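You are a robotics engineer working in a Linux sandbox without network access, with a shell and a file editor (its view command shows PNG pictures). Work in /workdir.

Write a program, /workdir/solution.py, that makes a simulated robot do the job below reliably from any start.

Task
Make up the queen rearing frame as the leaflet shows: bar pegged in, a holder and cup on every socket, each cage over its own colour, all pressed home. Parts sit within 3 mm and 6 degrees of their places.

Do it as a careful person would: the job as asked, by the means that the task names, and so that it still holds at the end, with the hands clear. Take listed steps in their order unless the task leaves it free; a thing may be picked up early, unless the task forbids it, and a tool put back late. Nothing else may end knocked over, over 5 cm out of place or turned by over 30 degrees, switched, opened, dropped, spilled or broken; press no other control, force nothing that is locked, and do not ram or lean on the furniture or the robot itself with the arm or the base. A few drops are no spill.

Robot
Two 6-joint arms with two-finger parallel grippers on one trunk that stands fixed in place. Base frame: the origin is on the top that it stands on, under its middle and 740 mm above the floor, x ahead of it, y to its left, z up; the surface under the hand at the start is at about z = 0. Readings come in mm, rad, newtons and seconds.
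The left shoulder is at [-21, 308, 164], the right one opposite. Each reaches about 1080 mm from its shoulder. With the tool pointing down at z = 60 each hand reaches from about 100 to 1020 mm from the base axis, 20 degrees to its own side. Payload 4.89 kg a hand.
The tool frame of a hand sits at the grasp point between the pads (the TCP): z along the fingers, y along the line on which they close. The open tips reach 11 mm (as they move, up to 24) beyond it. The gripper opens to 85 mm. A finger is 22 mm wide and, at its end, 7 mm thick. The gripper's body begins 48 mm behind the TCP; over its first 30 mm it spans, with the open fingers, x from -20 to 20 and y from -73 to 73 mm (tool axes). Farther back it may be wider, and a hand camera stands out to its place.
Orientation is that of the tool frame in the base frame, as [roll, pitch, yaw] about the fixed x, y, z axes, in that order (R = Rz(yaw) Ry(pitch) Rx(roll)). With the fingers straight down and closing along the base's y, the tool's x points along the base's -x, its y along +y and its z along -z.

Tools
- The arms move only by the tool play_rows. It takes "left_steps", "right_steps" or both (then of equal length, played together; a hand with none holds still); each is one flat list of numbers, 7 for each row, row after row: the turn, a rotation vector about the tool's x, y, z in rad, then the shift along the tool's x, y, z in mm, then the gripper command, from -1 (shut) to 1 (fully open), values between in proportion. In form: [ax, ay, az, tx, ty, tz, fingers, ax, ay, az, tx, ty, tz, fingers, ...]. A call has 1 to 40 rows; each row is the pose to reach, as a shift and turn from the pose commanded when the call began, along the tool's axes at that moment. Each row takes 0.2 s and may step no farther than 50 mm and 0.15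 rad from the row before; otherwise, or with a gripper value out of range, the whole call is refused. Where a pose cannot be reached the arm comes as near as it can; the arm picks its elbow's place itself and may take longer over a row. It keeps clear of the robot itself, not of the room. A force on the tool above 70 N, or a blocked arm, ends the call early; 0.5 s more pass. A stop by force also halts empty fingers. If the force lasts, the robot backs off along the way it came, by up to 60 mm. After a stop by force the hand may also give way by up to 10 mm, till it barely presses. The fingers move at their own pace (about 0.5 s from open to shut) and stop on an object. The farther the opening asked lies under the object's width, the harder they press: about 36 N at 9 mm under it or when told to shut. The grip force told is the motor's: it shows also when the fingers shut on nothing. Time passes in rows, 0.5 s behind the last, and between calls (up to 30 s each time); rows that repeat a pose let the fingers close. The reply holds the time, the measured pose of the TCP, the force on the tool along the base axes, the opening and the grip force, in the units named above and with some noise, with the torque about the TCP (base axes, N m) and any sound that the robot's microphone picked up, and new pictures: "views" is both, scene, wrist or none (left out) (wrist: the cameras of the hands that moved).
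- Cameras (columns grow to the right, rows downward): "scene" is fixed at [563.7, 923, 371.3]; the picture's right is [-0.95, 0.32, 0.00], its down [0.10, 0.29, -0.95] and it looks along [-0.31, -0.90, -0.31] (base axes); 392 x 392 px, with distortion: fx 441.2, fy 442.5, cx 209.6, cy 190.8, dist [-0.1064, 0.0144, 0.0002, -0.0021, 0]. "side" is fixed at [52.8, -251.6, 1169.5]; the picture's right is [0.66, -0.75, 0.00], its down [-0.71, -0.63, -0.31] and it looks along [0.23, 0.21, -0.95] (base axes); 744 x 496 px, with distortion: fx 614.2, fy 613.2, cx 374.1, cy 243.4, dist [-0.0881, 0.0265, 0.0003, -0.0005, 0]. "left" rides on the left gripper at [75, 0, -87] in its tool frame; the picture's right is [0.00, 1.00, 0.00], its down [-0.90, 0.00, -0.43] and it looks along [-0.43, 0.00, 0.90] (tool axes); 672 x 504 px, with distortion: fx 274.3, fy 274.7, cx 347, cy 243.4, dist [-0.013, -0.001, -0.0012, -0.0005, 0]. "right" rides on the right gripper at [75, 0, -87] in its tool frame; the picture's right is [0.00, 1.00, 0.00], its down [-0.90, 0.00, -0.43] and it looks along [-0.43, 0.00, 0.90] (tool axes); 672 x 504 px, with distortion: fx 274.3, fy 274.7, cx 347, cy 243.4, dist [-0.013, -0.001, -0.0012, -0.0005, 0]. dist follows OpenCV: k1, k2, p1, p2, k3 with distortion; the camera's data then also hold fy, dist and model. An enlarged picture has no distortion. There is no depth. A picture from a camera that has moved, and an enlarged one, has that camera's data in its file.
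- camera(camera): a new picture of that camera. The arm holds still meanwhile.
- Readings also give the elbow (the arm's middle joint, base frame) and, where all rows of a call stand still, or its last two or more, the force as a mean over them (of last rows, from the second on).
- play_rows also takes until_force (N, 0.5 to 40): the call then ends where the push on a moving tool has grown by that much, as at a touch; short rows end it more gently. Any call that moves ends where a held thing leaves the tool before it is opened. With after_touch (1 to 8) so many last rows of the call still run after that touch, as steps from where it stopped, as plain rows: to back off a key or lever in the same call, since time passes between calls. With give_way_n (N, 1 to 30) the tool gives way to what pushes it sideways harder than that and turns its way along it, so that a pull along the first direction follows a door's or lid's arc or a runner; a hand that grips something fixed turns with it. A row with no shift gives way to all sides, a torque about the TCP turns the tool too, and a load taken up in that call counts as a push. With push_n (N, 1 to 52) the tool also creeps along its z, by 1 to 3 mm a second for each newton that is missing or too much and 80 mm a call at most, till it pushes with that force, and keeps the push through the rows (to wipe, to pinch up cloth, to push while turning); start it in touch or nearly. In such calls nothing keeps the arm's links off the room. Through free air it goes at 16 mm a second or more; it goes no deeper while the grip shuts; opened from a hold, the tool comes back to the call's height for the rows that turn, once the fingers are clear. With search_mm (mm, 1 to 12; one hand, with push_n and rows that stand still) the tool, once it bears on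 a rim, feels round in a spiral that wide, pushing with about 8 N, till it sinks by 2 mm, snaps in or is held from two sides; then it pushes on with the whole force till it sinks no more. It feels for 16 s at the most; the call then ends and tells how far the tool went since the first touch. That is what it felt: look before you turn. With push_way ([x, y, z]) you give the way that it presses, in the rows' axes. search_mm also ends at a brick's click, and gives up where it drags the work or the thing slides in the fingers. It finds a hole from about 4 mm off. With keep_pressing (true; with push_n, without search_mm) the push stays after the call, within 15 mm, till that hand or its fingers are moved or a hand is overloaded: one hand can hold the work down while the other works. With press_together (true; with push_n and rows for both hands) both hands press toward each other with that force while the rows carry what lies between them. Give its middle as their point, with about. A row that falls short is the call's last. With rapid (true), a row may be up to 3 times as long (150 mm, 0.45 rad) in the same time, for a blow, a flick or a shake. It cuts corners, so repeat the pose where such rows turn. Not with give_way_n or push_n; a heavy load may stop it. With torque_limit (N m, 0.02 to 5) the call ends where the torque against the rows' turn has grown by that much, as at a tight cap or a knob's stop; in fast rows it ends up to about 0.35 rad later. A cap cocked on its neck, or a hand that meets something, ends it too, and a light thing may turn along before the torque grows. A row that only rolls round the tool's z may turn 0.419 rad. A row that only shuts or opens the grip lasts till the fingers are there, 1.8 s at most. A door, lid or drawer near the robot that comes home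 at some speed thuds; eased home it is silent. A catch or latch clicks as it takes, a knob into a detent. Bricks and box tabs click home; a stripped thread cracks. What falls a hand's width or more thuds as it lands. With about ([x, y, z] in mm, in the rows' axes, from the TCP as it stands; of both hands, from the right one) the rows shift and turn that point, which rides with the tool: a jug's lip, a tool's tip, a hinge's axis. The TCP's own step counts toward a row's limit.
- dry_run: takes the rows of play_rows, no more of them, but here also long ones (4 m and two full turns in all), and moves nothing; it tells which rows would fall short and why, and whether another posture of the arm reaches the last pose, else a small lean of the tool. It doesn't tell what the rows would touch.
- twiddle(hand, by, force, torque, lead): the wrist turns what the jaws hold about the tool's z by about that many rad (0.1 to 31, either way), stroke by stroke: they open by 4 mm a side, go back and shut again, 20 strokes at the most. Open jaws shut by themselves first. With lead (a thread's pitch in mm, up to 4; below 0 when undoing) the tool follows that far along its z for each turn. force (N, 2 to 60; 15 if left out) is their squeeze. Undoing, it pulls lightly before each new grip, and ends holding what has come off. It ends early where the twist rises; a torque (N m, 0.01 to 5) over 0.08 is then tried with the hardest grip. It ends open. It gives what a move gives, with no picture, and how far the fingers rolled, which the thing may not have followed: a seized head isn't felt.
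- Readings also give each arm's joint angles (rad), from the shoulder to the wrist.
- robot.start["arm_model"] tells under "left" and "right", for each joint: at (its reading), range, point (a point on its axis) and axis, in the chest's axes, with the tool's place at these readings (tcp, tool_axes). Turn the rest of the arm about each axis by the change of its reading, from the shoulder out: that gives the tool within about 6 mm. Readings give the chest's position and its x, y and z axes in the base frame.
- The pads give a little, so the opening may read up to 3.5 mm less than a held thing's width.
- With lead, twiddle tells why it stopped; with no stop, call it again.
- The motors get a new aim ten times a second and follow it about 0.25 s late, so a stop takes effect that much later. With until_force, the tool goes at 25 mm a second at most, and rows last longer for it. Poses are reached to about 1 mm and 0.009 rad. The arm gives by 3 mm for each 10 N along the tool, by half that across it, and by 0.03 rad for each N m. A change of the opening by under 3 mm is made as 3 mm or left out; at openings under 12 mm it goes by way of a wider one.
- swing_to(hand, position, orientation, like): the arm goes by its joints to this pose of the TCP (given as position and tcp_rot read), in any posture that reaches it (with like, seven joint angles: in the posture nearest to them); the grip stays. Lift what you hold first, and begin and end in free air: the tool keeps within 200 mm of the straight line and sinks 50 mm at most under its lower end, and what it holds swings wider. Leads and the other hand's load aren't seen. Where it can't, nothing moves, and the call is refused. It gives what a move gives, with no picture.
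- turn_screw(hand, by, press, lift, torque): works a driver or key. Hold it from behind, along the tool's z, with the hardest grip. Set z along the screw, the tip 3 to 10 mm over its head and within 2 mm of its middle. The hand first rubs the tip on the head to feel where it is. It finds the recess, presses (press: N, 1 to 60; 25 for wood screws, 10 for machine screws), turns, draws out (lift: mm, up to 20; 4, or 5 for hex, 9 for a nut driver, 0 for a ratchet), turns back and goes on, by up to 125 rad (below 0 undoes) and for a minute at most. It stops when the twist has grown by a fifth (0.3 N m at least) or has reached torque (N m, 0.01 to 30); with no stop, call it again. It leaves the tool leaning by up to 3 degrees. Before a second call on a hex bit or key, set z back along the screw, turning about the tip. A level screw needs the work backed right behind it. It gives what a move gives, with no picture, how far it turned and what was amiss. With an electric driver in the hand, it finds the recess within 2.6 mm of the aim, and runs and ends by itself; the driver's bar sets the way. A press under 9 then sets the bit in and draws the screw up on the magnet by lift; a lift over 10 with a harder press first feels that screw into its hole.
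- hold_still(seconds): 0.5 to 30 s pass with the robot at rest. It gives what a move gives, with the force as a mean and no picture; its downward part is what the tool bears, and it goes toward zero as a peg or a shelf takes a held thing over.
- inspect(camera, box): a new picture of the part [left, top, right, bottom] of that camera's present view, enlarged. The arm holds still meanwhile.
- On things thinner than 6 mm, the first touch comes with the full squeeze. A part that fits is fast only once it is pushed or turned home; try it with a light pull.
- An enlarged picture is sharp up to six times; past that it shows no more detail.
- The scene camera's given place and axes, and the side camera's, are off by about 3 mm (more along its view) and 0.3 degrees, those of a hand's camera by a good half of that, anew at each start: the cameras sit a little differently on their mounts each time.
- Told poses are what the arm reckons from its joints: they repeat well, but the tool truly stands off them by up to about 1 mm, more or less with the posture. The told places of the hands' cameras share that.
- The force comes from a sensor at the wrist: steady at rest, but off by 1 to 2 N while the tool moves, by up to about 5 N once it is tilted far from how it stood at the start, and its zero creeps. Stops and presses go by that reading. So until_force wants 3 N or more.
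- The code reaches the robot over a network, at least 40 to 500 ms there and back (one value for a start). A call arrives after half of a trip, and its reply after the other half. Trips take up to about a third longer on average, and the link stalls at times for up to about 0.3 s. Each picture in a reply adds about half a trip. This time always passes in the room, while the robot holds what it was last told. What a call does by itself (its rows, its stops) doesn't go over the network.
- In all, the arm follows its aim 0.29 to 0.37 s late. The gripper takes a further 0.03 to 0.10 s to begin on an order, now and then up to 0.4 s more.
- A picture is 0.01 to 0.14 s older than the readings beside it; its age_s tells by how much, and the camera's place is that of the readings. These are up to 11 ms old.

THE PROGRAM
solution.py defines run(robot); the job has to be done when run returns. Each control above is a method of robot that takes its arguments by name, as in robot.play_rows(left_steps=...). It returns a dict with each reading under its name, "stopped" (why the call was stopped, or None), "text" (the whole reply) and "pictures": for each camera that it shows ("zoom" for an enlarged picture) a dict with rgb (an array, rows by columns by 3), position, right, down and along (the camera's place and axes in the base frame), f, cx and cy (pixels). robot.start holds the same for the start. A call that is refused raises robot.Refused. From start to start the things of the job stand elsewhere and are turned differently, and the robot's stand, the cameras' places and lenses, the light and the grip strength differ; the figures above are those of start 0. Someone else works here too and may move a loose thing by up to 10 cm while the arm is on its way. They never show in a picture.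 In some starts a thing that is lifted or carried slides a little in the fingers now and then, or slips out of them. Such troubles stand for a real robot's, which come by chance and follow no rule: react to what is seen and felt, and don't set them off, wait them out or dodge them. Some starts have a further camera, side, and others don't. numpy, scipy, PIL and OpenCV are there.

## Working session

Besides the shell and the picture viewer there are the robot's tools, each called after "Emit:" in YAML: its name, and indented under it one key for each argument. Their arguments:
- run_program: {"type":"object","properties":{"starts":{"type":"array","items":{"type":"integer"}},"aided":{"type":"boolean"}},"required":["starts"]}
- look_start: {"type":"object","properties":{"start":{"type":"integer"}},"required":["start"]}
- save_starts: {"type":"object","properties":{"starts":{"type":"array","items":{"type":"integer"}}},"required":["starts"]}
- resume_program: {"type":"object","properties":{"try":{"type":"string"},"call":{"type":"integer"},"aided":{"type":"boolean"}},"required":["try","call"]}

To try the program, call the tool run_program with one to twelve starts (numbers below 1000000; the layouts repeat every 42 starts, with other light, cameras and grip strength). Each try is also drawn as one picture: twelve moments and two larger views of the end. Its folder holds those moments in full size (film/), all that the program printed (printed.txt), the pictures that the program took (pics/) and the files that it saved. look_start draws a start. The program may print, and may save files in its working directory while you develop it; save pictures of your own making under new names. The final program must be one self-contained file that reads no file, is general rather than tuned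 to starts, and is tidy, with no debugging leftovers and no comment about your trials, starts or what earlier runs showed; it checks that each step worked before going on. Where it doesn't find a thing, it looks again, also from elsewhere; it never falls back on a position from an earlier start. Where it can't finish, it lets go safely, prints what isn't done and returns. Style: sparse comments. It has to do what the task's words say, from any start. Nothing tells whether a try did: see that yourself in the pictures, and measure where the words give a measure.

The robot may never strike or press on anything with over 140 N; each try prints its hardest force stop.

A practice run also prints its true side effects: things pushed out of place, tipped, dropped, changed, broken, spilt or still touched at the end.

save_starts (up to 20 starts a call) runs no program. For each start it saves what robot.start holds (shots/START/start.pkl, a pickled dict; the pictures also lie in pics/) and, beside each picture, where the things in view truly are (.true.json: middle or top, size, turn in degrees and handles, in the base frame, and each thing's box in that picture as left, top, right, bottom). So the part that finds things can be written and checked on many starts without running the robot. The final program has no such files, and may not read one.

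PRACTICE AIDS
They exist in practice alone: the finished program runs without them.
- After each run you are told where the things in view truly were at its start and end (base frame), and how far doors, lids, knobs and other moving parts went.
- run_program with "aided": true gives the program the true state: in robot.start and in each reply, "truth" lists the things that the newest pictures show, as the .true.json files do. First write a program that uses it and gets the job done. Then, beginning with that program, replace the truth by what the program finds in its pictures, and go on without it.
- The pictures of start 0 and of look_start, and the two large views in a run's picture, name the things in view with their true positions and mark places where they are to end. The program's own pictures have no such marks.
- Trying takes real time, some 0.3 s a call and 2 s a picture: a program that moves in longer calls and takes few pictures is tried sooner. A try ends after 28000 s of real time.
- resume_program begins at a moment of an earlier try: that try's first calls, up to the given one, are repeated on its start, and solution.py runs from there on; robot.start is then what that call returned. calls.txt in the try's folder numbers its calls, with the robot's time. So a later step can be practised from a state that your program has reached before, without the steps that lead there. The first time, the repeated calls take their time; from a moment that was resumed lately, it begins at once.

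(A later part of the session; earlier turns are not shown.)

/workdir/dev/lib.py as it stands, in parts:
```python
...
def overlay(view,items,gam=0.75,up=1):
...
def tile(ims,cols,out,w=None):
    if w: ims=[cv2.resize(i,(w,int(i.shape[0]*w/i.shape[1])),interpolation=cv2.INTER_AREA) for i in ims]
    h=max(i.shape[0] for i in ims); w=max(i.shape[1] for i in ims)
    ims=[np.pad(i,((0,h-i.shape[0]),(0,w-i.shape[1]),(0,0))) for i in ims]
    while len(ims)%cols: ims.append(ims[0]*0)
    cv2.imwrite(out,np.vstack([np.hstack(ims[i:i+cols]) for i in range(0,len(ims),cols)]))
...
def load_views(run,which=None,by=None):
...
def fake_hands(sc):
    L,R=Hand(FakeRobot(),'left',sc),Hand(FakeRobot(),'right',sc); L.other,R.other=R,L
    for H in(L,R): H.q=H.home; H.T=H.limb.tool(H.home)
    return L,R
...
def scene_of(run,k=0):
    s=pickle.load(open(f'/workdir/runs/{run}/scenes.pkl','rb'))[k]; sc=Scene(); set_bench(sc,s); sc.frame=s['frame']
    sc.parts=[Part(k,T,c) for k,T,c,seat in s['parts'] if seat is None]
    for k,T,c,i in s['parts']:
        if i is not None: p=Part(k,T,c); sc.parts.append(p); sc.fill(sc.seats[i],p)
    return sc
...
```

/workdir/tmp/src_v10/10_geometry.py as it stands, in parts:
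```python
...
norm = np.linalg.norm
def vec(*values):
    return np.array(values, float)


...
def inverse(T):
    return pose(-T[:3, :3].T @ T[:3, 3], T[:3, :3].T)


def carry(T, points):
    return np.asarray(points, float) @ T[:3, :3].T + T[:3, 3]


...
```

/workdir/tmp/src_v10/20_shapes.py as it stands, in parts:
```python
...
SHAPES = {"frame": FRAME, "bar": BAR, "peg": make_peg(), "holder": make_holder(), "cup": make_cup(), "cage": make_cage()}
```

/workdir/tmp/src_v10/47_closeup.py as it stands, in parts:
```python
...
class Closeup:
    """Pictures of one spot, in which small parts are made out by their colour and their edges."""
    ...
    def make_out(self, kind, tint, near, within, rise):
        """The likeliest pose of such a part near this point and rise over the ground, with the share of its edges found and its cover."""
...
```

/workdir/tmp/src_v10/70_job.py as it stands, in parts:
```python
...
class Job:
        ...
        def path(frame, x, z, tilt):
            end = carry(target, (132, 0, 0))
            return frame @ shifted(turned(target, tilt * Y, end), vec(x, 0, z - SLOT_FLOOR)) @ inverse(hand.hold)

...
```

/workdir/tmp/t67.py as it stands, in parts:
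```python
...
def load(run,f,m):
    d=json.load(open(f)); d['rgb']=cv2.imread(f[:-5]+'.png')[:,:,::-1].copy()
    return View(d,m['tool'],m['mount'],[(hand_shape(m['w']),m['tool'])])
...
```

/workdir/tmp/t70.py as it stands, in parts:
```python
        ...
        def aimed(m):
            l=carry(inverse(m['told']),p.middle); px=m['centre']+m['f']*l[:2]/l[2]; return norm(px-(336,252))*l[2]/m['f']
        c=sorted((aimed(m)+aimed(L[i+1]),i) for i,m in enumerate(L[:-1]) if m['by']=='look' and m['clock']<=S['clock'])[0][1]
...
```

```bash
cd /workdir && cat src/50_hand.py src/55_plan.py
```

```text
STIFFNESS = 2.4  # N for each mm that the arm is aimed into something


class Setback(Exception):
    """A step did not work; the job looks again and goes on from what it finds."""


class FrameLost(Setback):
    pass


class Touched(Setback):
    pass


class PartLost(Setback):
    def __init__(self, part, why="is not where it was"):
        super().__init__(f"the {part} {why}")
        self.part = part


class Hand:
    """One arm: its readings, its moves and its camera."""

    def __init__(self, robot, name, scene):
        self.robot, self.name, self.scene, self.other = robot, name, scene, None
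        self.limb = Limb(robot.start["arm_model"][name], vec(*robot.start["chest position"]))
        self.side = self.limb.mirror[1, 1]
        self.read(robot.start)
        self.opening = round(self.width)
        self.lens = robot.camera(camera=name)["pictures"][name]
        self.camera = inverse(self.T) @ View(self.lens).told
        self.mount = np.eye(4)
        self.held = self.hold = self.grasp = None
        self.snapped, self.barred = False, []
        self.foot = carry(self.limb.mirror, self.limb.shoulder)[:2]
        scene.feet.append(self.foot)
        self.home = self.limb.joints(pose((340, 640 * self.side, 330), DOWN))

    def call(self, control, **arguments):
        try:
            reply = getattr(self.robot, control)(**arguments)
        except self.robot.Refused as refusal:
            raise Setback(f"refused: {refusal}") from None
        self.snapped |= "snap" in str(reply.get("heard"))
        return reply

    def read(self, reply):
        get = lambda key: reply[f"{self.name}_{key}"]
        self.T = pose(get("position"), Rotation.from_euler("xyz", get("tcp_rot")).as_matrix())
        self.q = np.array(get("joint angles"))[JOINTS]
        self.width = get("width")
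        self.force = vec(*reply.get(f"{self.name}_mean force", get("force")))

    def play(self, poses, opening=None, **options):
        """Goes through the poses, as far as the arm follows them. Tells why the robot stopped early, if it did."""
        self.opening = self.opening if opening is None else opening
        while poses:
            n = next((i for i, T in enumerate(poses) if i == 40 or apart(self.T, T)[1] > 2.9), len(poses))
            back, fingers = inverse(self.T), np.clip(self.opening / 42.5 - 1, -1, 1)
            steps = [float(v) for T in poses[:n] for v in (*rotvec(back @ T), *(back @ T)[:3, 3], fingers)]
            reply = self.call("play_rows", **{f"{self.name}_steps": steps}, **options)
            self.read(reply)
            self.other.read(reply)
            if self.held and self.width < self.grasp.width - 2.5:
                raise Setback(f"the {self.held} is not in the fingers")
            if reply["stopped"]:
                log("      stopped:", reply["stopped"][:70], self.T[:3, 3], self.force)
                return reply["stopped"]
            poses = poses[n:] if apart(self.T, poses[n - 1])[0] < 4 else []
        return None

    def steps(self, goal, pace=40.0, start=None):
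        start = self.T if start is None else start
        way, angle = apart(start, goal)
        n = int(max(way / pace, angle / min(0.12, pace / 150))) + 1
        return [blend(start, goal, (i + 1) / n) for i in range(n)]

    def line(self, goal, pace=40.0, **options):
        return self.play(self.steps(goal, pace) + [goal], **options)

    def approach(self, goal, pace=5.0):
        """Goes straight to a pose close to other things, and stops at a touch."""
        touched = self.line(goal, pace, until_force=7)
        for _ in range(2):
            way, angle = apart(self.T, goal)
            if way < (2 if touched else 5) and (way > 0.35 or angle > 0.004):
                self.line(goal, 5)
        if apart(self.T, goal)[0] > 2:
            log("      short", goal[:3, 3], self.T[:3, 3], self.q, self.force)
            self.bar(goal)
            raise Touched(f"the {self.name} hand met something") if touched else Setback(f"the {self.name} hand fell short")

    def rest(self, opening=None):
        self.play([self.T] * 3, opening)
        return self.force

    def nudge(self, by):
        return self.play([shifted(self.T, by * share) for share in (0.5, 1, 1, 1)])

    def push(self, way, reach, limit, zero, step=3.0, drift=np.inf):
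        """Pushes on till the tool has gone reach, bears limit N, has felt a snap or has yielded drift sideways; then eases off.

        zero is the force in free air. Gives where the tool stood under the load, and that load.
        """
        start, stopped = self.T[:3, 3], False
        for _ in range(30):
            force, place = self.force - zero, self.T[:3, 3]
            left, load = reach - (place - start) @ way, -force @ way
            log("      push", round(left, 1), force, self.width, "SNAP" * self.snapped)
            if stopped or left < 0.3 or load > limit or self.snapped and load > 8 or norm(np.cross(place - start, way)) > drift:
                break
            on = min(step, max(1.0, (limit - load) / STIFFNESS + 0.5 + (load < 1) * step), left + 0.3 + 0.3 * max(load, 0))
            stopped = self.nudge(on * way + 0.15 * (force + load * way))
        if norm(force) > 2:
            self.nudge(0.85 * force / STIFFNESS if load > 5 else 0.2 * force)
        return place, load

    def posture(self, T):
        """The joint angles for a tool pose, or None if it is out of reach or like one that the arm has failed to reach."""
        q = self.limb.joints(T)
        return None if q is None or any(np.abs(q - bad).max() < 0.15 for bad in self.barred) else q

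    def bar(self, T):
        self.barred += [q for q in [self.limb.joints(T)] if q is not None]

    def arm_room(self, q, T, obstacles, other=None):
        """The room left round the arm and the body of the hand."""
        upper, fore, wrist = self.limb.balls(q)
        hand = placed(T, BODY_BALLS)
        outer = np.vstack([wrist + (0, 0, 0, 9), hand, placed(T, FINGER_ZONE)])
        theirs = self.other.bulk(tuple(self.other.home if other is None else other))
        return min(obstacles.room(hand), obstacles.room(np.vstack([fore, wrist])) - 15, gap(outer, upper) - 16,
                   gap(hand, fore) - 15, gap(np.vstack([upper, fore, outer]), theirs) - 15)

    @functools.lru_cache(8)
    def bulk(self, q):
        T = self.limb.tool(q)
        return np.vstack(self.limb.balls(q) + [placed(T, BODY_BALLS), placed(T, grid((0,), (-45, 45), (-40, 0), 35))])

    def travel_room(self, q, obstacles, other=None):
        T = self.limb.tool(q)
        tips = placed(T, finger_balls(round(self.opening))[::3])
        if self.held:
            tips = np.vstack([tips, placed(T @ self.hold, self.held.balls())])
        return min(self.arm_room(q, T, obstacles, other) + 8, obstacles.room(tips), tips[:, 2].min() - 25)

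    def postures(self, a, b):
        return np.linspace(a, b, 2 + int(np.abs(b - a).max() / 0.03))

    def route(self, goal, extra, clearance):
        """Postures that lead to the posture goal, clear of everything, by way of some usual and some extra stops."""
        obstacles, ends = self.scene.obstacles(without=[self.held]), [self.q, goal]
        stops = [shifted(self.limb.tool(q), rise * Z) for q in ends for rise in (50, 120, 220)]
        stops += [pose((x, y * self.side, 330), turn(yaw * Z) @ DOWN)
                  for x, y in ((450, 0), (450, 300), (400, 550)) for yaw in (-2.2, 0, 2.2)]
        nodes = ends + [q for q in map(self.posture, stops) if q is not None]
        scatter = np.random.default_rng(0).normal(0, 0.3, (extra, 6))
        nodes += [q for q in scatter + np.resize(ends, (extra, 6))
                  if self.limb.joints(self.limb.tool(q)) is not None and self.travel_room(q, obstacles, self.other.q) > clearance]
        spare = [self.travel_room(q, obstacles, self.other.q) for q in ends]

        def free(a, b):
            for q in self.postures(a, b)[2::3]:
                need = min([clearance] + [s - 2 + 1.4 * clearance * np.abs(q - e).max() for s, e in zip(spare, ends)])
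                if self.travel_room(q, obstacles, self.other.q) < need:
                    return False
            return True

        cost = lambda a, b: 0.1 + norm((a - b) * (2, 2, 1.5, 1, 1, 0.7))
        queue, reached = [(0.0, 0.0, [0])], set()
        while queue:
            _, gone, path = heapq.heappop(queue)
            here = nodes[path[-1]]
            if path[-1] in reached or len(path) > 1 and not free(nodes[path[-2]], here):
                continue
            if path[-1] == 1:
                return [nodes[i] for i in path]
            reached.add(path[-1])
            for i, q in enumerate(nodes):
                if i not in reached:
                    heapq.heappush(queue, (gone + cost(here, q) + cost(q, goal), gone + cost(here, q), path + [i]))
        return None

    def set_fingers(self, opening):
        """Opens or shuts the empty fingers, higher up if they have no room for that here."""
        if opening == self.opening:
            return
        sweep = np.vstack([finger_balls(round(width)) for width in np.linspace(self.opening, opening, 6)])
        for _ in range(3):
            if self.scene.obstacles().room(placed(self.T, sweep)) < 9:
                log("      rise")
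                self.line(shifted(self.T, 20 * upward(self.T)), 10)
        self.rest(opening)

    def way_to(self, goal):
        """Tool poses, a row apart, along a free way to the goal."""
        q = self.limb.joints(goal)
        route = q is not None and (self.route(q, 0, 18) or self.route(q, 60, 14) or self.route(q, 120, 8))
        if not route:
            self.bar(goal)
            raise Setback(f"no free way for the {self.name} arm")
        fine = [self.limb.tool(p) for a, b in zip(route, route[1:]) for p in self.postures(a, b)]
        poses = [self.T]
        for T, after in zip(fine, fine[1:]):
            way, angle = apart(poses[-1], after)
            if way > 45 or angle > 0.135:
                poses.append(T)
        return poses[1:] + self.steps(goal, start=poses[-1]) + [goal]

    def travel(self, goal, opening=None):
        """Takes the tool to a pose in free air, by a planned way."""
        if opening is not None:
            self.set_fingers(opening)
        for _ in range(3):
            if stopped := self.play(self.way_to(goal)):
                raise Setback(f"the {self.name} arm did not arrive: {stopped}")
            if apart(self.T, goal)[0] > 1.5:
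                self.rest()
            way, angle = apart(self.T, goal)
            if way < 5 and angle < 0.03:
                return
            log("      short", goal[:3, 3], self.T[:3, 3], self.q)
        self.bar(goal)
        raise Setback(f"the {self.name} arm fell short")

    @property
    def parked(self):
        return np.abs(self.q - self.home).max() < 0.05

    def park(self):
        if not self.parked:
            self.travel(self.limb.tool(self.home))

    def view(self, point=None, span=0.0, box=None):
        """A picture that shows span mm round the point, or the given part of the camera's field, or all of it."""
        height, width = self.lens["rgb"].shape[:2]
        if point is not None:
            local = carry(inverse(self.T @ self.camera), point)
            half = np.clip(span / 2 * self.lens["f"] / local[2], width / 12, width / 2) * vec(1, height / width)
            middle = vec(self.lens["cx"], self.lens["cy"]) + self.lens["f"] * local[:2] / local[2]
            middle = np.clip(middle, half, (width, height) - half)
            box = np.r_[middle - half, middle + half].clip(0, (width, height) * 2)
        if box is None:
            picture = self.call("camera", camera=self.name)["pictures"][self.name]
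        else:
            picture = self.call("inspect", camera=self.name, box=[float(v) for v in box])["pictures"]["zoom"]
        robot = self.limb.balls(self.q)[:2] + [self.other.bulk(tuple(self.other.q)), rod((0, 0, 20), (-100, 0, 500), 48)]
        robot = np.vstack(robot + [rod((*foot, 0), (*foot, 140), 66) for foot in self.scene.feet])
        return View(picture, self.T, self.mount, [(hand_shape(self.width), self.T)], robot)

    def viewpoint(self, point, slant, azimuth=None, distance=185.0):
        """A tool pose from which the camera has a clear sight of the point, near to the wished slant and azimuth."""
        obstacles, options = self.scene.obstacles(without=[self.held]), []
        for a, less, lean, more in itertools.product(np.arange(-np.pi, np.pi, np.pi / 8), (0, 0.25, 0.5), (-0.2, -0.6, 0.15), (0, 45, 110)):
            off = abs(slant - less)
            R = turn(a * Z) @ turn(-(off + lean) * Y) @ DOWN
            eye = point - (distance + more) * (np.sin(off) * heading(a) - np.cos(off) * Z)
            T = pose(eye - R @ self.camera[:3, 3], R)
            q = self.posture(T)
            if q is not None:
                wish = 0 if azimuth is None else 6 * abs(wrap(a - azimuth))
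                options.append((norm((q - self.q) * (1, 1, 1, 1, 1, 0.6)) + wish + 10 * less + 2 * abs(lean + 0.2) + more / 25, T, q, eye))
        round_it = point + 12 * np.array([X, -X, Y, -Y, Z])
        hidden = lambda shape, P, eye: shape.hides(carry(inverse(P), round_it), carry(inverse(P), eye)).any()
        screens = [(shape, P) for shape, P in self.scene.fixed() if not hidden(shape, P, point + 200 * Z)]
        assembly, back = self.scene.assembly(), inverse(self.scene.frame)
        covered = lambda eye: point[2] < RAIL_TOP and assembly.hides(carry(back, [point]), carry(back, eye))[0]
        for _, T, q, eye in sorted(options, key=lambda option: option[0] + 20 * covered(option[3])):
            if not any(hidden(shape, P, eye) for shape, P in screens) and self.travel_room(q, obstacles) > 20:
                return T
        return None
# Where the pads may take a part: the stretch along its axis, the best point and length of contact, and its width.
# Flat sides can also be taken on a line that lies higher than the axis by rise.
Grip = collections.namedtuple("Grip", "low high best enough width rise", defaults=[0])
GRIPS = {"bar": Grip(-70, 70, 0, 20, 20.0), "peg": Grip(41, 59, 52, 12, 14.0), "holder": Grip(6.8, 19.8, 14, 9, 16.0),
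         "cup": Grip(7, 17, 12.5, 7, 11.6), "cage": Grip(0, 66, 48, 18, 23.5)}
STEMS = {"peg": Grip(8, 38, 30, 14, 6.0), "holder": Grip(1, 6.8, 4, 5, 10.0), "cup": Grip(1, 7, 4, 5, 8.0)}
PITCHES = np.radians([0, 15, 30, 38, 45, 52, 60, 75, 90, 105, 120, 135, 150, 165, 180])
ALL_ROUND = np.linspace(-np.pi, np.pi, 24, endpoint=False)
SQUEEZE = {"bar": 12, "peg": 12, "holder": 12, "cup": 4, "cage": 4}
LEEWAY = 3.5  # how far each finger opens to let go


class Grasp:
    """A tool pose at a part, the part's pose in the tool, its width there and how far the fingers open beforehand."""

    def __init__(self, T, part_pose, width, opening, cost, short, cramped):
        self.T, self.hold, self.width, self.opening = T, inverse(T) @ part_pose, width, opening
        self.cost, self.short, self.up = cost, short, -T[:3, 2] if cramped else upward(T)


def upward(T):
    """The steepest way up that keeps a part between the fingers."""
    return unit(Z - T[:3, 1] * T[2, 1])


def spins(kind):
    return {"bar": [0], "peg": ALL_ROUND[::6]}.get(kind, ALL_ROUND)


def grip_axes(part, for_moving):
    """Poses whose z is a line that the pads can take, with the fingers closing along y: (pose, grip, cost)."""
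    T, grip = part.T, GRIPS[part.kind]
    if part.kind == "bar":
        grips = [(grip, 0)] + [(Grip(x - 12, x + 12, x, 20, 20.0, 7), 3 + abs(x) / 20) for x in SOCKETS[1:4]]
        ways = [(T @ pose((0, 0, 6), axes_along(X, -Y)), grip, cost) for grip, cost in grips]
        return ways + [(T @ pose((0, 0, 11), axes_along(X, way)), Grip(-8, 8, 0, 16, SOCKET_TOP, 3), 0) for way in (Z, -Z)] * for_moving
    if part.kind == "peg":
        grips = [(grip, 0), (grip._replace(rise=4), 4)] + [(STEMS["peg"], 3)] * for_moving
        return [(T @ pose(axes=turn(spin * Z)), grip, cost) for spin in spins("peg") for grip, cost in grips]
    A = pose(T[:3, 3], axes_along(T[:3, 2], np.cross(T[:3, 2], Z)))
    if abs(T[2, 2]) > 0.8:
        return [(A @ pose(axes=turn(spin * Z)), grip, 0) for spin in ALL_ROUND]
    ways = [(A @ pose(axes=turn(roll * Z)), grip, 6 * abs(roll)) for roll in (0, -0.17, 0.17, -0.35, 0.35)]
    if for_moving:
        reach = RADIUS[part.kind] * 0.45
        ways.append((A @ pose((0, 0, LENGTH[part.kind] / 2), axes_along(-Y, Z)), Grip(-reach, reach, 0, 2 * reach, LENGTH[part.kind]), 1.5))
        ways += [(A, STEMS[part.kind], 5)] if part.kind in STEMS else []
    return ways


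@functools.lru_cache(None)
def tip_places(grip, pitch):
    """Places of the fingertips at which the pads hold the line well, and the cost of each."""
    low, high, best, enough, _, rise = grip
    ahead, across = vec(-np.sin(pitch), 0, -np.cos(pitch)), vec(np.cos(pitch), 0, -np.sin(pitch))
    along = np.arange(max(low - 8, best - 50), min(high + 12, best + 50), max(1.5, (high - low) / 16))
    tips = np.array([(x, 0, z) for x in np.arange(-10, 9, 1.0) for z in along])
    line = np.arange(low + 0.25, high, 0.5)
    offsets = line[:, None] * Z - tips[:, None]
    depth, aside = -offsets @ ahead, np.abs(offsets @ across)
    held = (depth > 0.7) & (depth < 28) & (aside < 10.3)
    count = held.sum(1).clip(1)
    contact, middle, aside = count / 2, (held * line).sum(1) / count, (held * aside).sum(1) / count
    cost = 10 * (1 - contact / enough).clip(0) + 3 * np.abs(middle - best) / (high - low) * (1 + 3 * (low < -50)) + 0.05 * aside
    cost += 0.5 * (5 - (held * depth).max(1)).clip(0) + 0.05 * ((held * depth).max(1) - 14).clip(0)
    keep = contact >= 0.55 * enough
    return tips[keep] + rise * X, cost[keep]


def tightness(room):
    return np.where(room < 0.7, np.inf, 2.5 * (2.2 - room).clip(0))


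def finger_sweep(width, opening):
    return np.vstack([finger_balls(opening), finger_balls(width)[finger_balls(width)[:, 2] > tip_reach(width) - 8]])


class Planner:
    """Finds ways to take a part and to bring it to its seat, or else to a free place on the table."""

    def __init__(self, scene, part, allowance=0.0):
        self.scene, self.part, self.obstacles = scene, part, scene.obstacles(without=[part])
        self.assembly, self.picks, self.allowance = scene.assembly(), {}, allowance

    def finger_cost(self, T, width, opening, shifts=np.zeros((1, 3))):
        balls = placed(T, finger_sweep(width, opening))
        tips = balls[finger_sweep(width, opening)[:, 2] > tip_reach(width) - 8][::3]
        cost = tightness(self.obstacles.rooms(tips, shifts, 2.5) + self.allowance)
        free = np.isfinite(cost)
        if free.any():
            cost[free] = tightness(self.obstacles.rooms(balls, shifts[free], 2.5) + self.allowance)
        return cost

    def seat_cost(self, seat, hold, width, shifts):
        """What the fingers' room at the seat costs for each shift of the hold, and how far short of home they must stop."""
        home, out = self.scene.frame @ seat.T, self.scene.frame[:3, :3] @ seat.out
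        costs, shorts, stops = [], [], (0, 2.0) if seat.kind in ("holder", "cup") else [0]
        for spin, short in itertools.product(ALL_ROUND[::6] if seat.kind != "bar" else [0], stops):
            P = shifted(home @ pose(axes=turn(spin * Z)), short * out)
            if (P @ hold)[2, 2] < -0.3:
                costs.append(self.finger_cost(P @ hold, width, width + 2 * LEEWAY, shifts @ P[:3, :3].T) + short)
                shorts.append(short)
        return (np.min(costs, 0), np.take(shorts, np.argmin(costs, 0))) if costs else (np.full(len(shifts), np.inf),) * 2

    def grasps(self, seat=None):
        """The grasps for which the fingers have room, best first. With a seat, they must have room there too."""
        found, at_seat = [], {}
        cramped = min(norm(self.part.middle[:2] - foot) for foot in self.scene.feet) < 165
        for (A, grip, extra), pitch in itertools.product(grip_axes(self.part, seat is None), PITCHES):
            width = grip.width
            T = A @ pose(axes=axes_along((-np.sin(pitch), 0, -np.cos(pitch)) * np.ones(3), Y)) @ pose(-tip_reach(width) * Z)
            tips, costs = tip_places(grip, pitch)
            tilt, shifts, shorts = between(T[:3, 2], -Z), tips @ A[:3, :3].T, np.zeros(len(tips))
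            if tilt > 1.1 or not len(tips):
                continue
            spun = A if between(A[:3, 2], self.part.T[:3, 2]) < 0.1 else self.part.T
            if seat:
                if (grip, pitch) not in at_seat:
                    at_seat[grip, pitch] = self.seat_cost(seat, inverse(spun) @ T, width, shifts @ spun[:3, :3])
                costs, shorts = costs + at_seat[grip, pitch][0], at_seat[grip, pitch][1]
            if grip in STEMS.values():
                head = Obstacles([max(self.part.solids(), key=lambda solid: solid[1][0])])
                costs = costs + tightness(head.rooms(placed(T, finger_balls(width)), shifts, 2.5))
            usable = np.flatnonzero(np.isfinite(costs))
            for margin, toll in ((4.5, 0), (3.0, 0.8), (1.8, 2.5)) if len(usable) else ():
                total = costs[usable] + self.finger_cost(T, width, width + 2 * margin, shifts[usable])
                i = usable[total.argmin()]
                if np.isfinite(total.min()):
                    cost = total.min() + toll + extra + 1.2 * tilt ** 2
                    found += [Grasp(shifted(T, shifts[i]) @ side, spun, width, width + 2 * margin, cost, shorts[i], cramped)
                              for side in (np.eye(4), FLIP)]
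                    if total.min() < costs.min() + 0.8:
                        break
        return sorted(found, key=lambda grasp: grasp.cost)

    def arm_cost(self, hand, poses):
        """What it costs a hand to reach these poses, one after the other."""
        qs = [hand.posture(T) for T in poses]
        if any(q is None for q in qs) or np.ptp(qs, axis=0).max() > 1.5:
            return np.inf
        room = min(hand.arm_room(q, T, self.obstacles) for q, T in zip(qs, poses))
        twist, bend = abs(qs[0][5]), abs(qs[0][4] - np.pi / 2)
        return np.inf if room < 2 else 0.25 * max(12 - room, 0) + 0.5 * max(twist - 2.4, 0) + 2 * max(bend - 0.7, 0)

    def pick_cost(self, hand, grasp):
        if (hand, grasp) not in self.picks:
            cost = self.arm_cost(hand, [grasp.T, shifted(grasp.T, 75 * grasp.up)])
            self.picks[hand, grasp] = cost + norm(grasp.T[:2, 3] - hand.foot) / 600
        return self.picks[hand, grasp]

    def placing(self, hand, hold, width, goal, out=Z, depth=0.0, floor=-np.inf):
        """The best tool pose that brings the held part to a goal, spun about its axis as need be, and its cost.

        Where the fingers would touch the floor first, the part is let go a little higher.
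        """
        best, back, fingers = (np.inf, None), inverse(self.scene.frame), finger_sweep(width, width + 2 * LEEWAY)
        tools = [goal @ pose(axes=turn(spin * Z)) @ inverse(hold) for spin in spins(self.part.kind)]
        for T in sorted(tools, key=lambda T: T[2, 2]):
            drop = max(floor + 1.5 - (placed(T, fingers) @ (0, 0, 1, -1)).min(), 0)
            cost, T = 1.2 * between(T[:3, 2], -Z) ** 2 + 0.5 * drop, shifted(T, drop * Z)
            q = hand.posture(T) if T[2, 2] < -0.3 and drop < 9 and cost < best[0] else None
            if q is None:
                continue
            entry = shifted(T, (depth + 5) * out)
            cost += 0.1 * norm(q - hand.home) + self.finger_cost(T, width, width + 2 * LEEWAY, np.outer((0, depth / 2, depth), out)).max()
            cost += 2 * self.assembly.hides(carry(back, [goal[:3, 3] + (depth + 1) * out]), carry(back @ entry, hand.camera[:3, 3]))[0]
            if cost < best[0]:
                best = min(best, (cost + self.arm_cost(hand, [T, entry, shifted(entry, 45 * Z)]), T), key=lambda option: option[0])
        return best

    def seating(self, hand, hold, grasp, seat):
        out = self.scene.frame[:3, :3] @ seat.out
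        return self.placing(hand, hold, grasp.width, shifted(self.scene.frame @ seat.T, grasp.short * out), out, seat.depth - grasp.short)

    def pressing(self, hand, top):
        """A tool pose with the shut fingertips on this point."""
        tools = [pose(top + tip_reach(0) * Z, turn(yaw * Z) @ DOWN) for yaw in ALL_ROUND]
        tools = [(T, norm(q - hand.q)) for T in tools if (q := hand.posture(T)) is not None]
        for T, _ in sorted(tools, key=lambda tool: tool[1]):
            if self.obstacles.room(placed(T, finger_balls(0))) > 2 and self.arm_cost(hand, [T, shifted(T, 40 * Z)]) < 1:
                return T
        return None

    def cheapest(self, hands, grasps, delivery):
        """The least cost of picking and delivering, with the hand and the grasp for that."""
        least, best, known = np.inf, (None, None), {}
        for grasp, hand in itertools.product(grasps, hands):
            if grasp.cost + 1.2 > least:
                break
            cost, key = grasp.cost + self.pick_cost(hand, grasp), (hand, *np.round(grasp.hold[:3, 2:], 1).flat)
            if cost < least:
                if key not in known:
                    known[key] = delivery(hand, grasp)[0]
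                if cost + known[key] < least:
                    least, best = cost + known[key], (hand, grasp)
        return least, *best

    def direct(self, hands, seat):
        """The cost, hand and grasp of bringing the part straight to its seat."""
        return self.cheapest(hands, self.grasps(seat), lambda hand, grasp: self.seating(hand, grasp.hold, grasp, seat))

    def taking(self, hands, seat=None):
        """The cost, hand and grasp of just taking hold of the part, which may be in its seat."""
        return self.cheapest(hands, self.grasps(seat), lambda *_: (0, None))

    def free_spots(self):
        """A few level places with room round them, best first. The bar is only turned over where it lies."""
        scene, found = self.scene, []
        if self.part.kind == "bar":
            return [self.part.middle - 10 * Z + by * self.part.T[:3, 2] for by in (0, 20, -20) if self.part.T[2, 2] < 0.7]
        spots = [carry(scene.bench, (x, y, 0)) for x in range(-180, 121, 20) for y in range(-460, 461, 20)]
        even = lambda p: all(scene.level(p + 35 * way) == scene.level(p) for way in (X, -X, Y, -Y))
        reach = lambda p: min(norm(p[:2] - foot) for foot in scene.feet)
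        spots = [p * (1, 1, 0) + scene.level(p) * Z for p in spots if even(p)]
        spots.sort(key=lambda p: 0.3 * norm(p - self.part.middle) + abs(reach(p) - 440) + 2 * max(250 - p[0], 0))
        for radius, p in itertools.product((110, 60), spots):
            if all(norm(p - other) > 90 for other in found) and self.obstacles.room(np.array([[*p + (radius + 1) * Z, radius]])) > 0.9:
                found.append(p)
        return found[:4]

    def resting_goals(self, spot):
        """Poses to leave the part in at a spot. A bar on its side is rolled so far that it falls upright."""
        kind, now = self.part.kind, self.part.T[:3, :3]
        if kind == "bar":
            return [shifted(laid(kind, turn(roll * np.cross(now[:, 2], Z)) @ now), spot) for roll in (1.0, 0.85)]
        homeward = bearing(min((foot - spot[:2] for foot in self.scene.feet), key=norm))
        turns = np.array([0, 1, -1, 4, 3, -3, 2, -2]) * np.pi / 4
        axes = [np.eye(3)] * (kind == "cup") + [axes_along(heading(homeward + by), heading(homeward + by + np.pi / 2)) for by in turns]
        axes += [turn(by * Z) @ now for by in turns[:3]]
        return [shifted(laid(kind, R), spot) for R in axes]

    def staging(self, hands, seat):
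        """The cost, hand and grasp of moving the part to where it is easier to take, and the tool's pose there."""
        grasps, before, best = self.grasps(), self.part.T, (np.inf, None, None, None)
        for spot in self.free_spots() if grasps else ():
            for goal in self.resting_goals(spot):
                laying = lambda hand, grasp: self.placing(hand, grasp.hold, grasp.width, goal, floor=spot[2])
                cost, hand, grasp = self.cheapest(hands, grasps, laying)
                if cost + 3 < best[0]:
                    self.part.T = goal
                    onward = min(Planner(self.scene, self.part).direct(hands, seat)[0], 30)
                    self.part.T = before
                    best = min(best, (cost + onward, hand, grasp, laying(hand, grasp)[1]), key=lambda plan: plan[0])
                    if onward < 7:
                        return best
        return best
```

```bash
cd /workdir && cat dev/log.py; cat > tmp/t71.py <<'E'
import sys; sys.path.insert(0,'/workdir/dev')
from lib import *
run='runs/056_start113'
L=pickle.load(open(run+'/views.pkl','rb')); S=pickle.load(open(run+'/scenes.pkl','rb'))[0]; sc=scene_of(run[5:]); fake_hands(sc)
pegs=[p for p in sc.parts if p.kind=='peg']; sc.parts=[p for p in sc.parts if p.kind=='bar']
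for p in pegs:
    def aimed(m):
        l=carry(inverse(m['told']),p.middle); px=m['centre']+m['f']*l[:2]/l[2]; return norm(px-(336,252))*abs(l[2])/m['f']
    r=sorted((aimed(m)+aimed(L[i+1]),i) for i,m in enumerate(L[:-1]) if m['by']=='look' and m['clock']<=S['clock'])[:3]; print(r)
    vs=load_views(run,[r[0][1],r[0][1]+1]); print([(v.rgb.shape,v.file) for v in vs])
E
python3 tmp/t71.py
```

```text
import pickle,time,sys,traceback
np.set_printoptions(precision=1,suppress=True,linewidth=220,legacy='1.25')
_clock=[0,0]; _views=[]; _f=open('log.txt','w'); _kept=[]
import resource
def log(*a):
    if a and a[0]=='SEAT': a+=('MB',resource.getrusage(0).ru_maxrss//1024,'cpu',int(time.process_time()))
    print('%4d'%_clock[0],*[('%.2f'%x if isinstance(x,float) else x) for x in a],file=_f,flush=True)
def keep(sc):
    _kept.append(dict(clock=_clock[0],bench=sc.bench,easel=sc.easel,mats=[sc.mats[m] for m in MATS],frame=sc.frame,parts=[(p.kind,p.T,p.colour,sc.seats.index(p.seat) if p.seat else None) for p in sc.parts])); pickle.dump(_kept,open('scenes.pkl','wb'))
_call=Hand.call
def _c(self,control,**k):
    r=_call(self,control,**k); _clock[0]=r.get('clock',_clock[0]); _clock[1]+=1
    if r.get('heard') and r['heard']!='snap': log('      HEARD',r['heard'])
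    if r.get('truth'):
        global _pegs
        now=[(t['centre'],t['tilt']) for t in r['truth'] if t['name']=='locking peg' and 55<t['centre'][2]<72]
        if [t for _,t in now]!=_pegs: log('      TRUE PEGS',now,sys._getframe(2).f_code.co_name,sys._getframe(3).f_code.co_name)
        _pegs=[t for _,t in now]
    return r
_pegs=[]
Hand.call=_c
_view=Hand.view
def _rec(self,*a,**k):
    v=_view(self,*a,**k); by=sys._getframe(1).f_code.co_name
    _views.append(dict(told=v.told,f=v.f,centre=v.centre,tool=v.tool,mount=self.mount,w=self.width,hand=self.name,q={self.name:self.q,self.other.name:self.other.q},by=by,clock=_clock[0],call=_clock[1],frame=self.scene.frame,
        held=self.held and (self.held.kind,self.hold),seated=[i for i,s in enumerate(self.scene.seats) if s.part]))
    pickle.dump(_views,open('views.pkl','wb')); v.number=len(_views)-1
    if by not in('sweep',): log('        view',v.number,by,'call',_clock[1])
    return v
Hand.view=_rec
_run=run
def run(robot):
    try: _run(robot)
    except BaseException: log(traceback.format_exc()); raise
    finally:
        import resource; log('cpu',time.process_time(),'MB',resource.getrusage(0).ru_maxrss//1024)
def _si(self,*a): Exception.__init__(self,*a); log('      RAISED',*a,'in',sys._getframe(2).f_code.co_name,sys._getframe(3).f_code.co_name)
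Setback.__init__=_si
[(np.float64(17.45694755046789), 46), (np.float64(117.86400429986773), 45), (np.float64(179.48235460897973), 47)]
[((506, 672, 3), 'runs/056_start113/pics/121_zoom.json'), ((506, 672, 3), 'runs/056_start113/pics/123_zoom.json')]
[(np.float64(13.513562775045958), 48), (np.float64(153.01762076276253), 47), (np.float64(272.6373520582483), 33)]
[((506, 672, 3), 'runs/056_start113/pics/125_zoom.json'), ((506, 672, 3), 'runs/056_start113/pics/128_zoom.json')]
```

```bash
cd /workdir && sed -i "s/norm(px-(336,252))\*l\[2\]/norm(px-(336,252))*abs(l[2])/" tmp/t70.py && (python3 tmp/t70.py 0 > tmp/o0.txt 2>&1 & python3 tmp/t70.py 1 > tmp/o1.txt 2>&1; wait; cat tmp/o0.txt tmp/o1.txt)
```

```text
runs/049_start124 [426.07 436.03  14.33] [(0.0, 0.57), (0.0, 0.57), (0.0, 0.57), (0.0, 0.57)]
runs/053_start103 [270.2  494.27   9.3 ] [(0.3, 0.54), (0.3, 0.54), (0.2, 0.54), (0.0, 0.54)]
runs/053_start114 [402.42 524.64  15.75] [(0.0, 0.66), (0.1, 0.66), (2.7, 0.55), (0.2, 0.63)]
runs/056_start115 [351.01 471.53  12.64] [(0.5, 0.53), (0.5, 0.53), (0.5, 0.53), (0.0, 0.53)]
144 1 136.2609348297119
runs/048_start74 [531.19 520.57   8.21] [(9.2, 0.59), (19.5, 0.43), (0.0, 0.74), (2.8, 0.4)]
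runs/053_start100 [315.05 330.95  15.11] [(0.0, 0.59), (0.1, 0.58), (0.1, 0.59), (0.1, 0.59)]
runs/053_start102 [479.85 352.29  15.56] [(0.0, 0.57), (0.1, 0.57), (0.0, 0.57), (0.0, 0.57)]
runs/056_start116 [531.45 520.29   7.02] [(19.2, 0.44), (19.5, 0.45), (9.0, 0.55), (0.0, 0.72)]
runs/056_start118 [354.88 333.76  14.22] [(0.0, 0.64), (0.0, 0.64), (0.0, 0.64), (2.3, 0.56)]
runs/056_start122 [406.6  370.78  14.49] [(0.0, 0.6), (0.0, 0.6), (0.0, 0.6), (0.0, 0.6)]
138 5 127.61172842979431
```

```bash
cd /workdir && cat > tmp/t72.py <<'E'
import sys; sys.path.insert(0,'/workdir/dev')
from lib import *
P=SHAPES['peg']; rng=np.random.default_rng(0); ims=[]
for run in 'runs/048_start74','runs/056_start116':
    L=pickle.load(open(run+'/views.pkl','rb')); S=pickle.load(open(run+'/scenes.pkl','rb'))[0]; sc=scene_of(run[5:]); fake_hands(sc)
    p=min((p for p in sc.parts if p.kind=='peg'),key=lambda p:norm(p.middle-(531,520,8))); sc.parts=[p for p in sc.parts if p.kind=='bar']
    def aimed(m):
        l=carry(inverse(m['told']),p.middle); px=m['centre']+m['f']*l[:2]/l[2]; return norm(px-(336,252))*abs(l[2])/m['f']
    c=sorted((aimed(m)+aimed(L[i+1]),i) for i,m in enumerate(L[:-1]) if m['by']=='look' and m['clock']<=S['clock'])[0][1]
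    vs=load_views(run,[c,c+1])
    for k in range(5):
        near=carry(p.T,(0,0,36))*(1,1,0)+vec(*rng.normal(0,1.5,2),9); cl=Closeup(sc,vs,near)
        for rise in 0,6:
            T,s,cov,area=cl.make_out('peg','orange',near,22,rise)
            print(run,k,rise,carry(T,(0,0,50)),T[:3,3],round(s,2),round(cov,2),round(area))
            if k==0 and rise==0: ims+=[overlay(v,[(P,T)],0.6) for v in vs]
tile(ims,2,'tmp/a.png',600)
E
python3 tmp/t72.py
```

```text
runs/048_start74 0 0 [533.12 500.14   6.57] [528.68 549.95   6.98] 0.74 0.94 561
runs/048_start74 0 6 [533.14 500.24  14.73] [528.6  549.47   7.25] 0.56 0.82 506
runs/048_start74 1 0 [533.12 500.14   6.57] [528.68 549.95   6.98] 0.74 0.94 561
runs/048_start74 1 6 [533.09 500.1    7.39] [528.65 549.86   9.36] 0.71 0.91 558
runs/048_start74 2 0 [533.12 500.15   6.56] [528.68 549.95   6.98] 0.74 0.94 561
runs/048_start74 2 6 [533.09 500.46  14.36] [528.61 549.7    6.97] 0.58 0.84 516
runs/048_start74 3 0 [533.12 500.12   6.63] [528.68 549.92   7.02] 0.74 0.95 563
runs/048_start74 3 6 [533.12 499.88   7.2 ] [528.7  549.68   7.75] 0.72 0.94 562
runs/048_start74 4 0 [533.12 500.14   6.57] [528.68 549.94   6.98] 0.74 0.94 559
runs/048_start74 4 6 [533.1  500.45  14.34] [528.6  549.7    6.97] 0.58 0.83 514
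runs/056_start116 0 0 [531.51 498.72  19.59] [530.03 545.82   2.87] 0.43 0.61 370
runs/056_start116 0 6 [533.38 499.9   14.99] [528.84 549.16   7.69] 0.53 0.78 485
runs/056_start116 1 0 [533.22 499.9    6.77] [528.89 549.71   7.2 ] 0.72 0.92 550
runs/056_start116 1 6 [533.38 499.9   15.05] [528.84 549.15   7.7 ] 0.53 0.78 487
runs/056_start116 2 0 [533.22 499.88   6.84] [528.9  549.69   7.24] 0.72 0.92 552
runs/056_start116 2 6 [531.75 499.55  22.25] [529.46 547.51   8.32] 0.46 0.57 370
runs/056_start116 3 0 [531.81 498.2   23.31] [529.51 546.14   9.3 ] 0.44 0.55 363
runs/056_start116 3 6 [533.56 498.54  18.24] [528.88 547.5    9.26] 0.47 0.7 450
runs/056_start116 4 0 [531.71 498.92  22.97] [529.78 545.53   4.98] 0.45 0.55 347
runs/056_start116 4 6 [530.97 499.4    7.62] [529.31 549.37   7.66] 0.45 0.7 421
```

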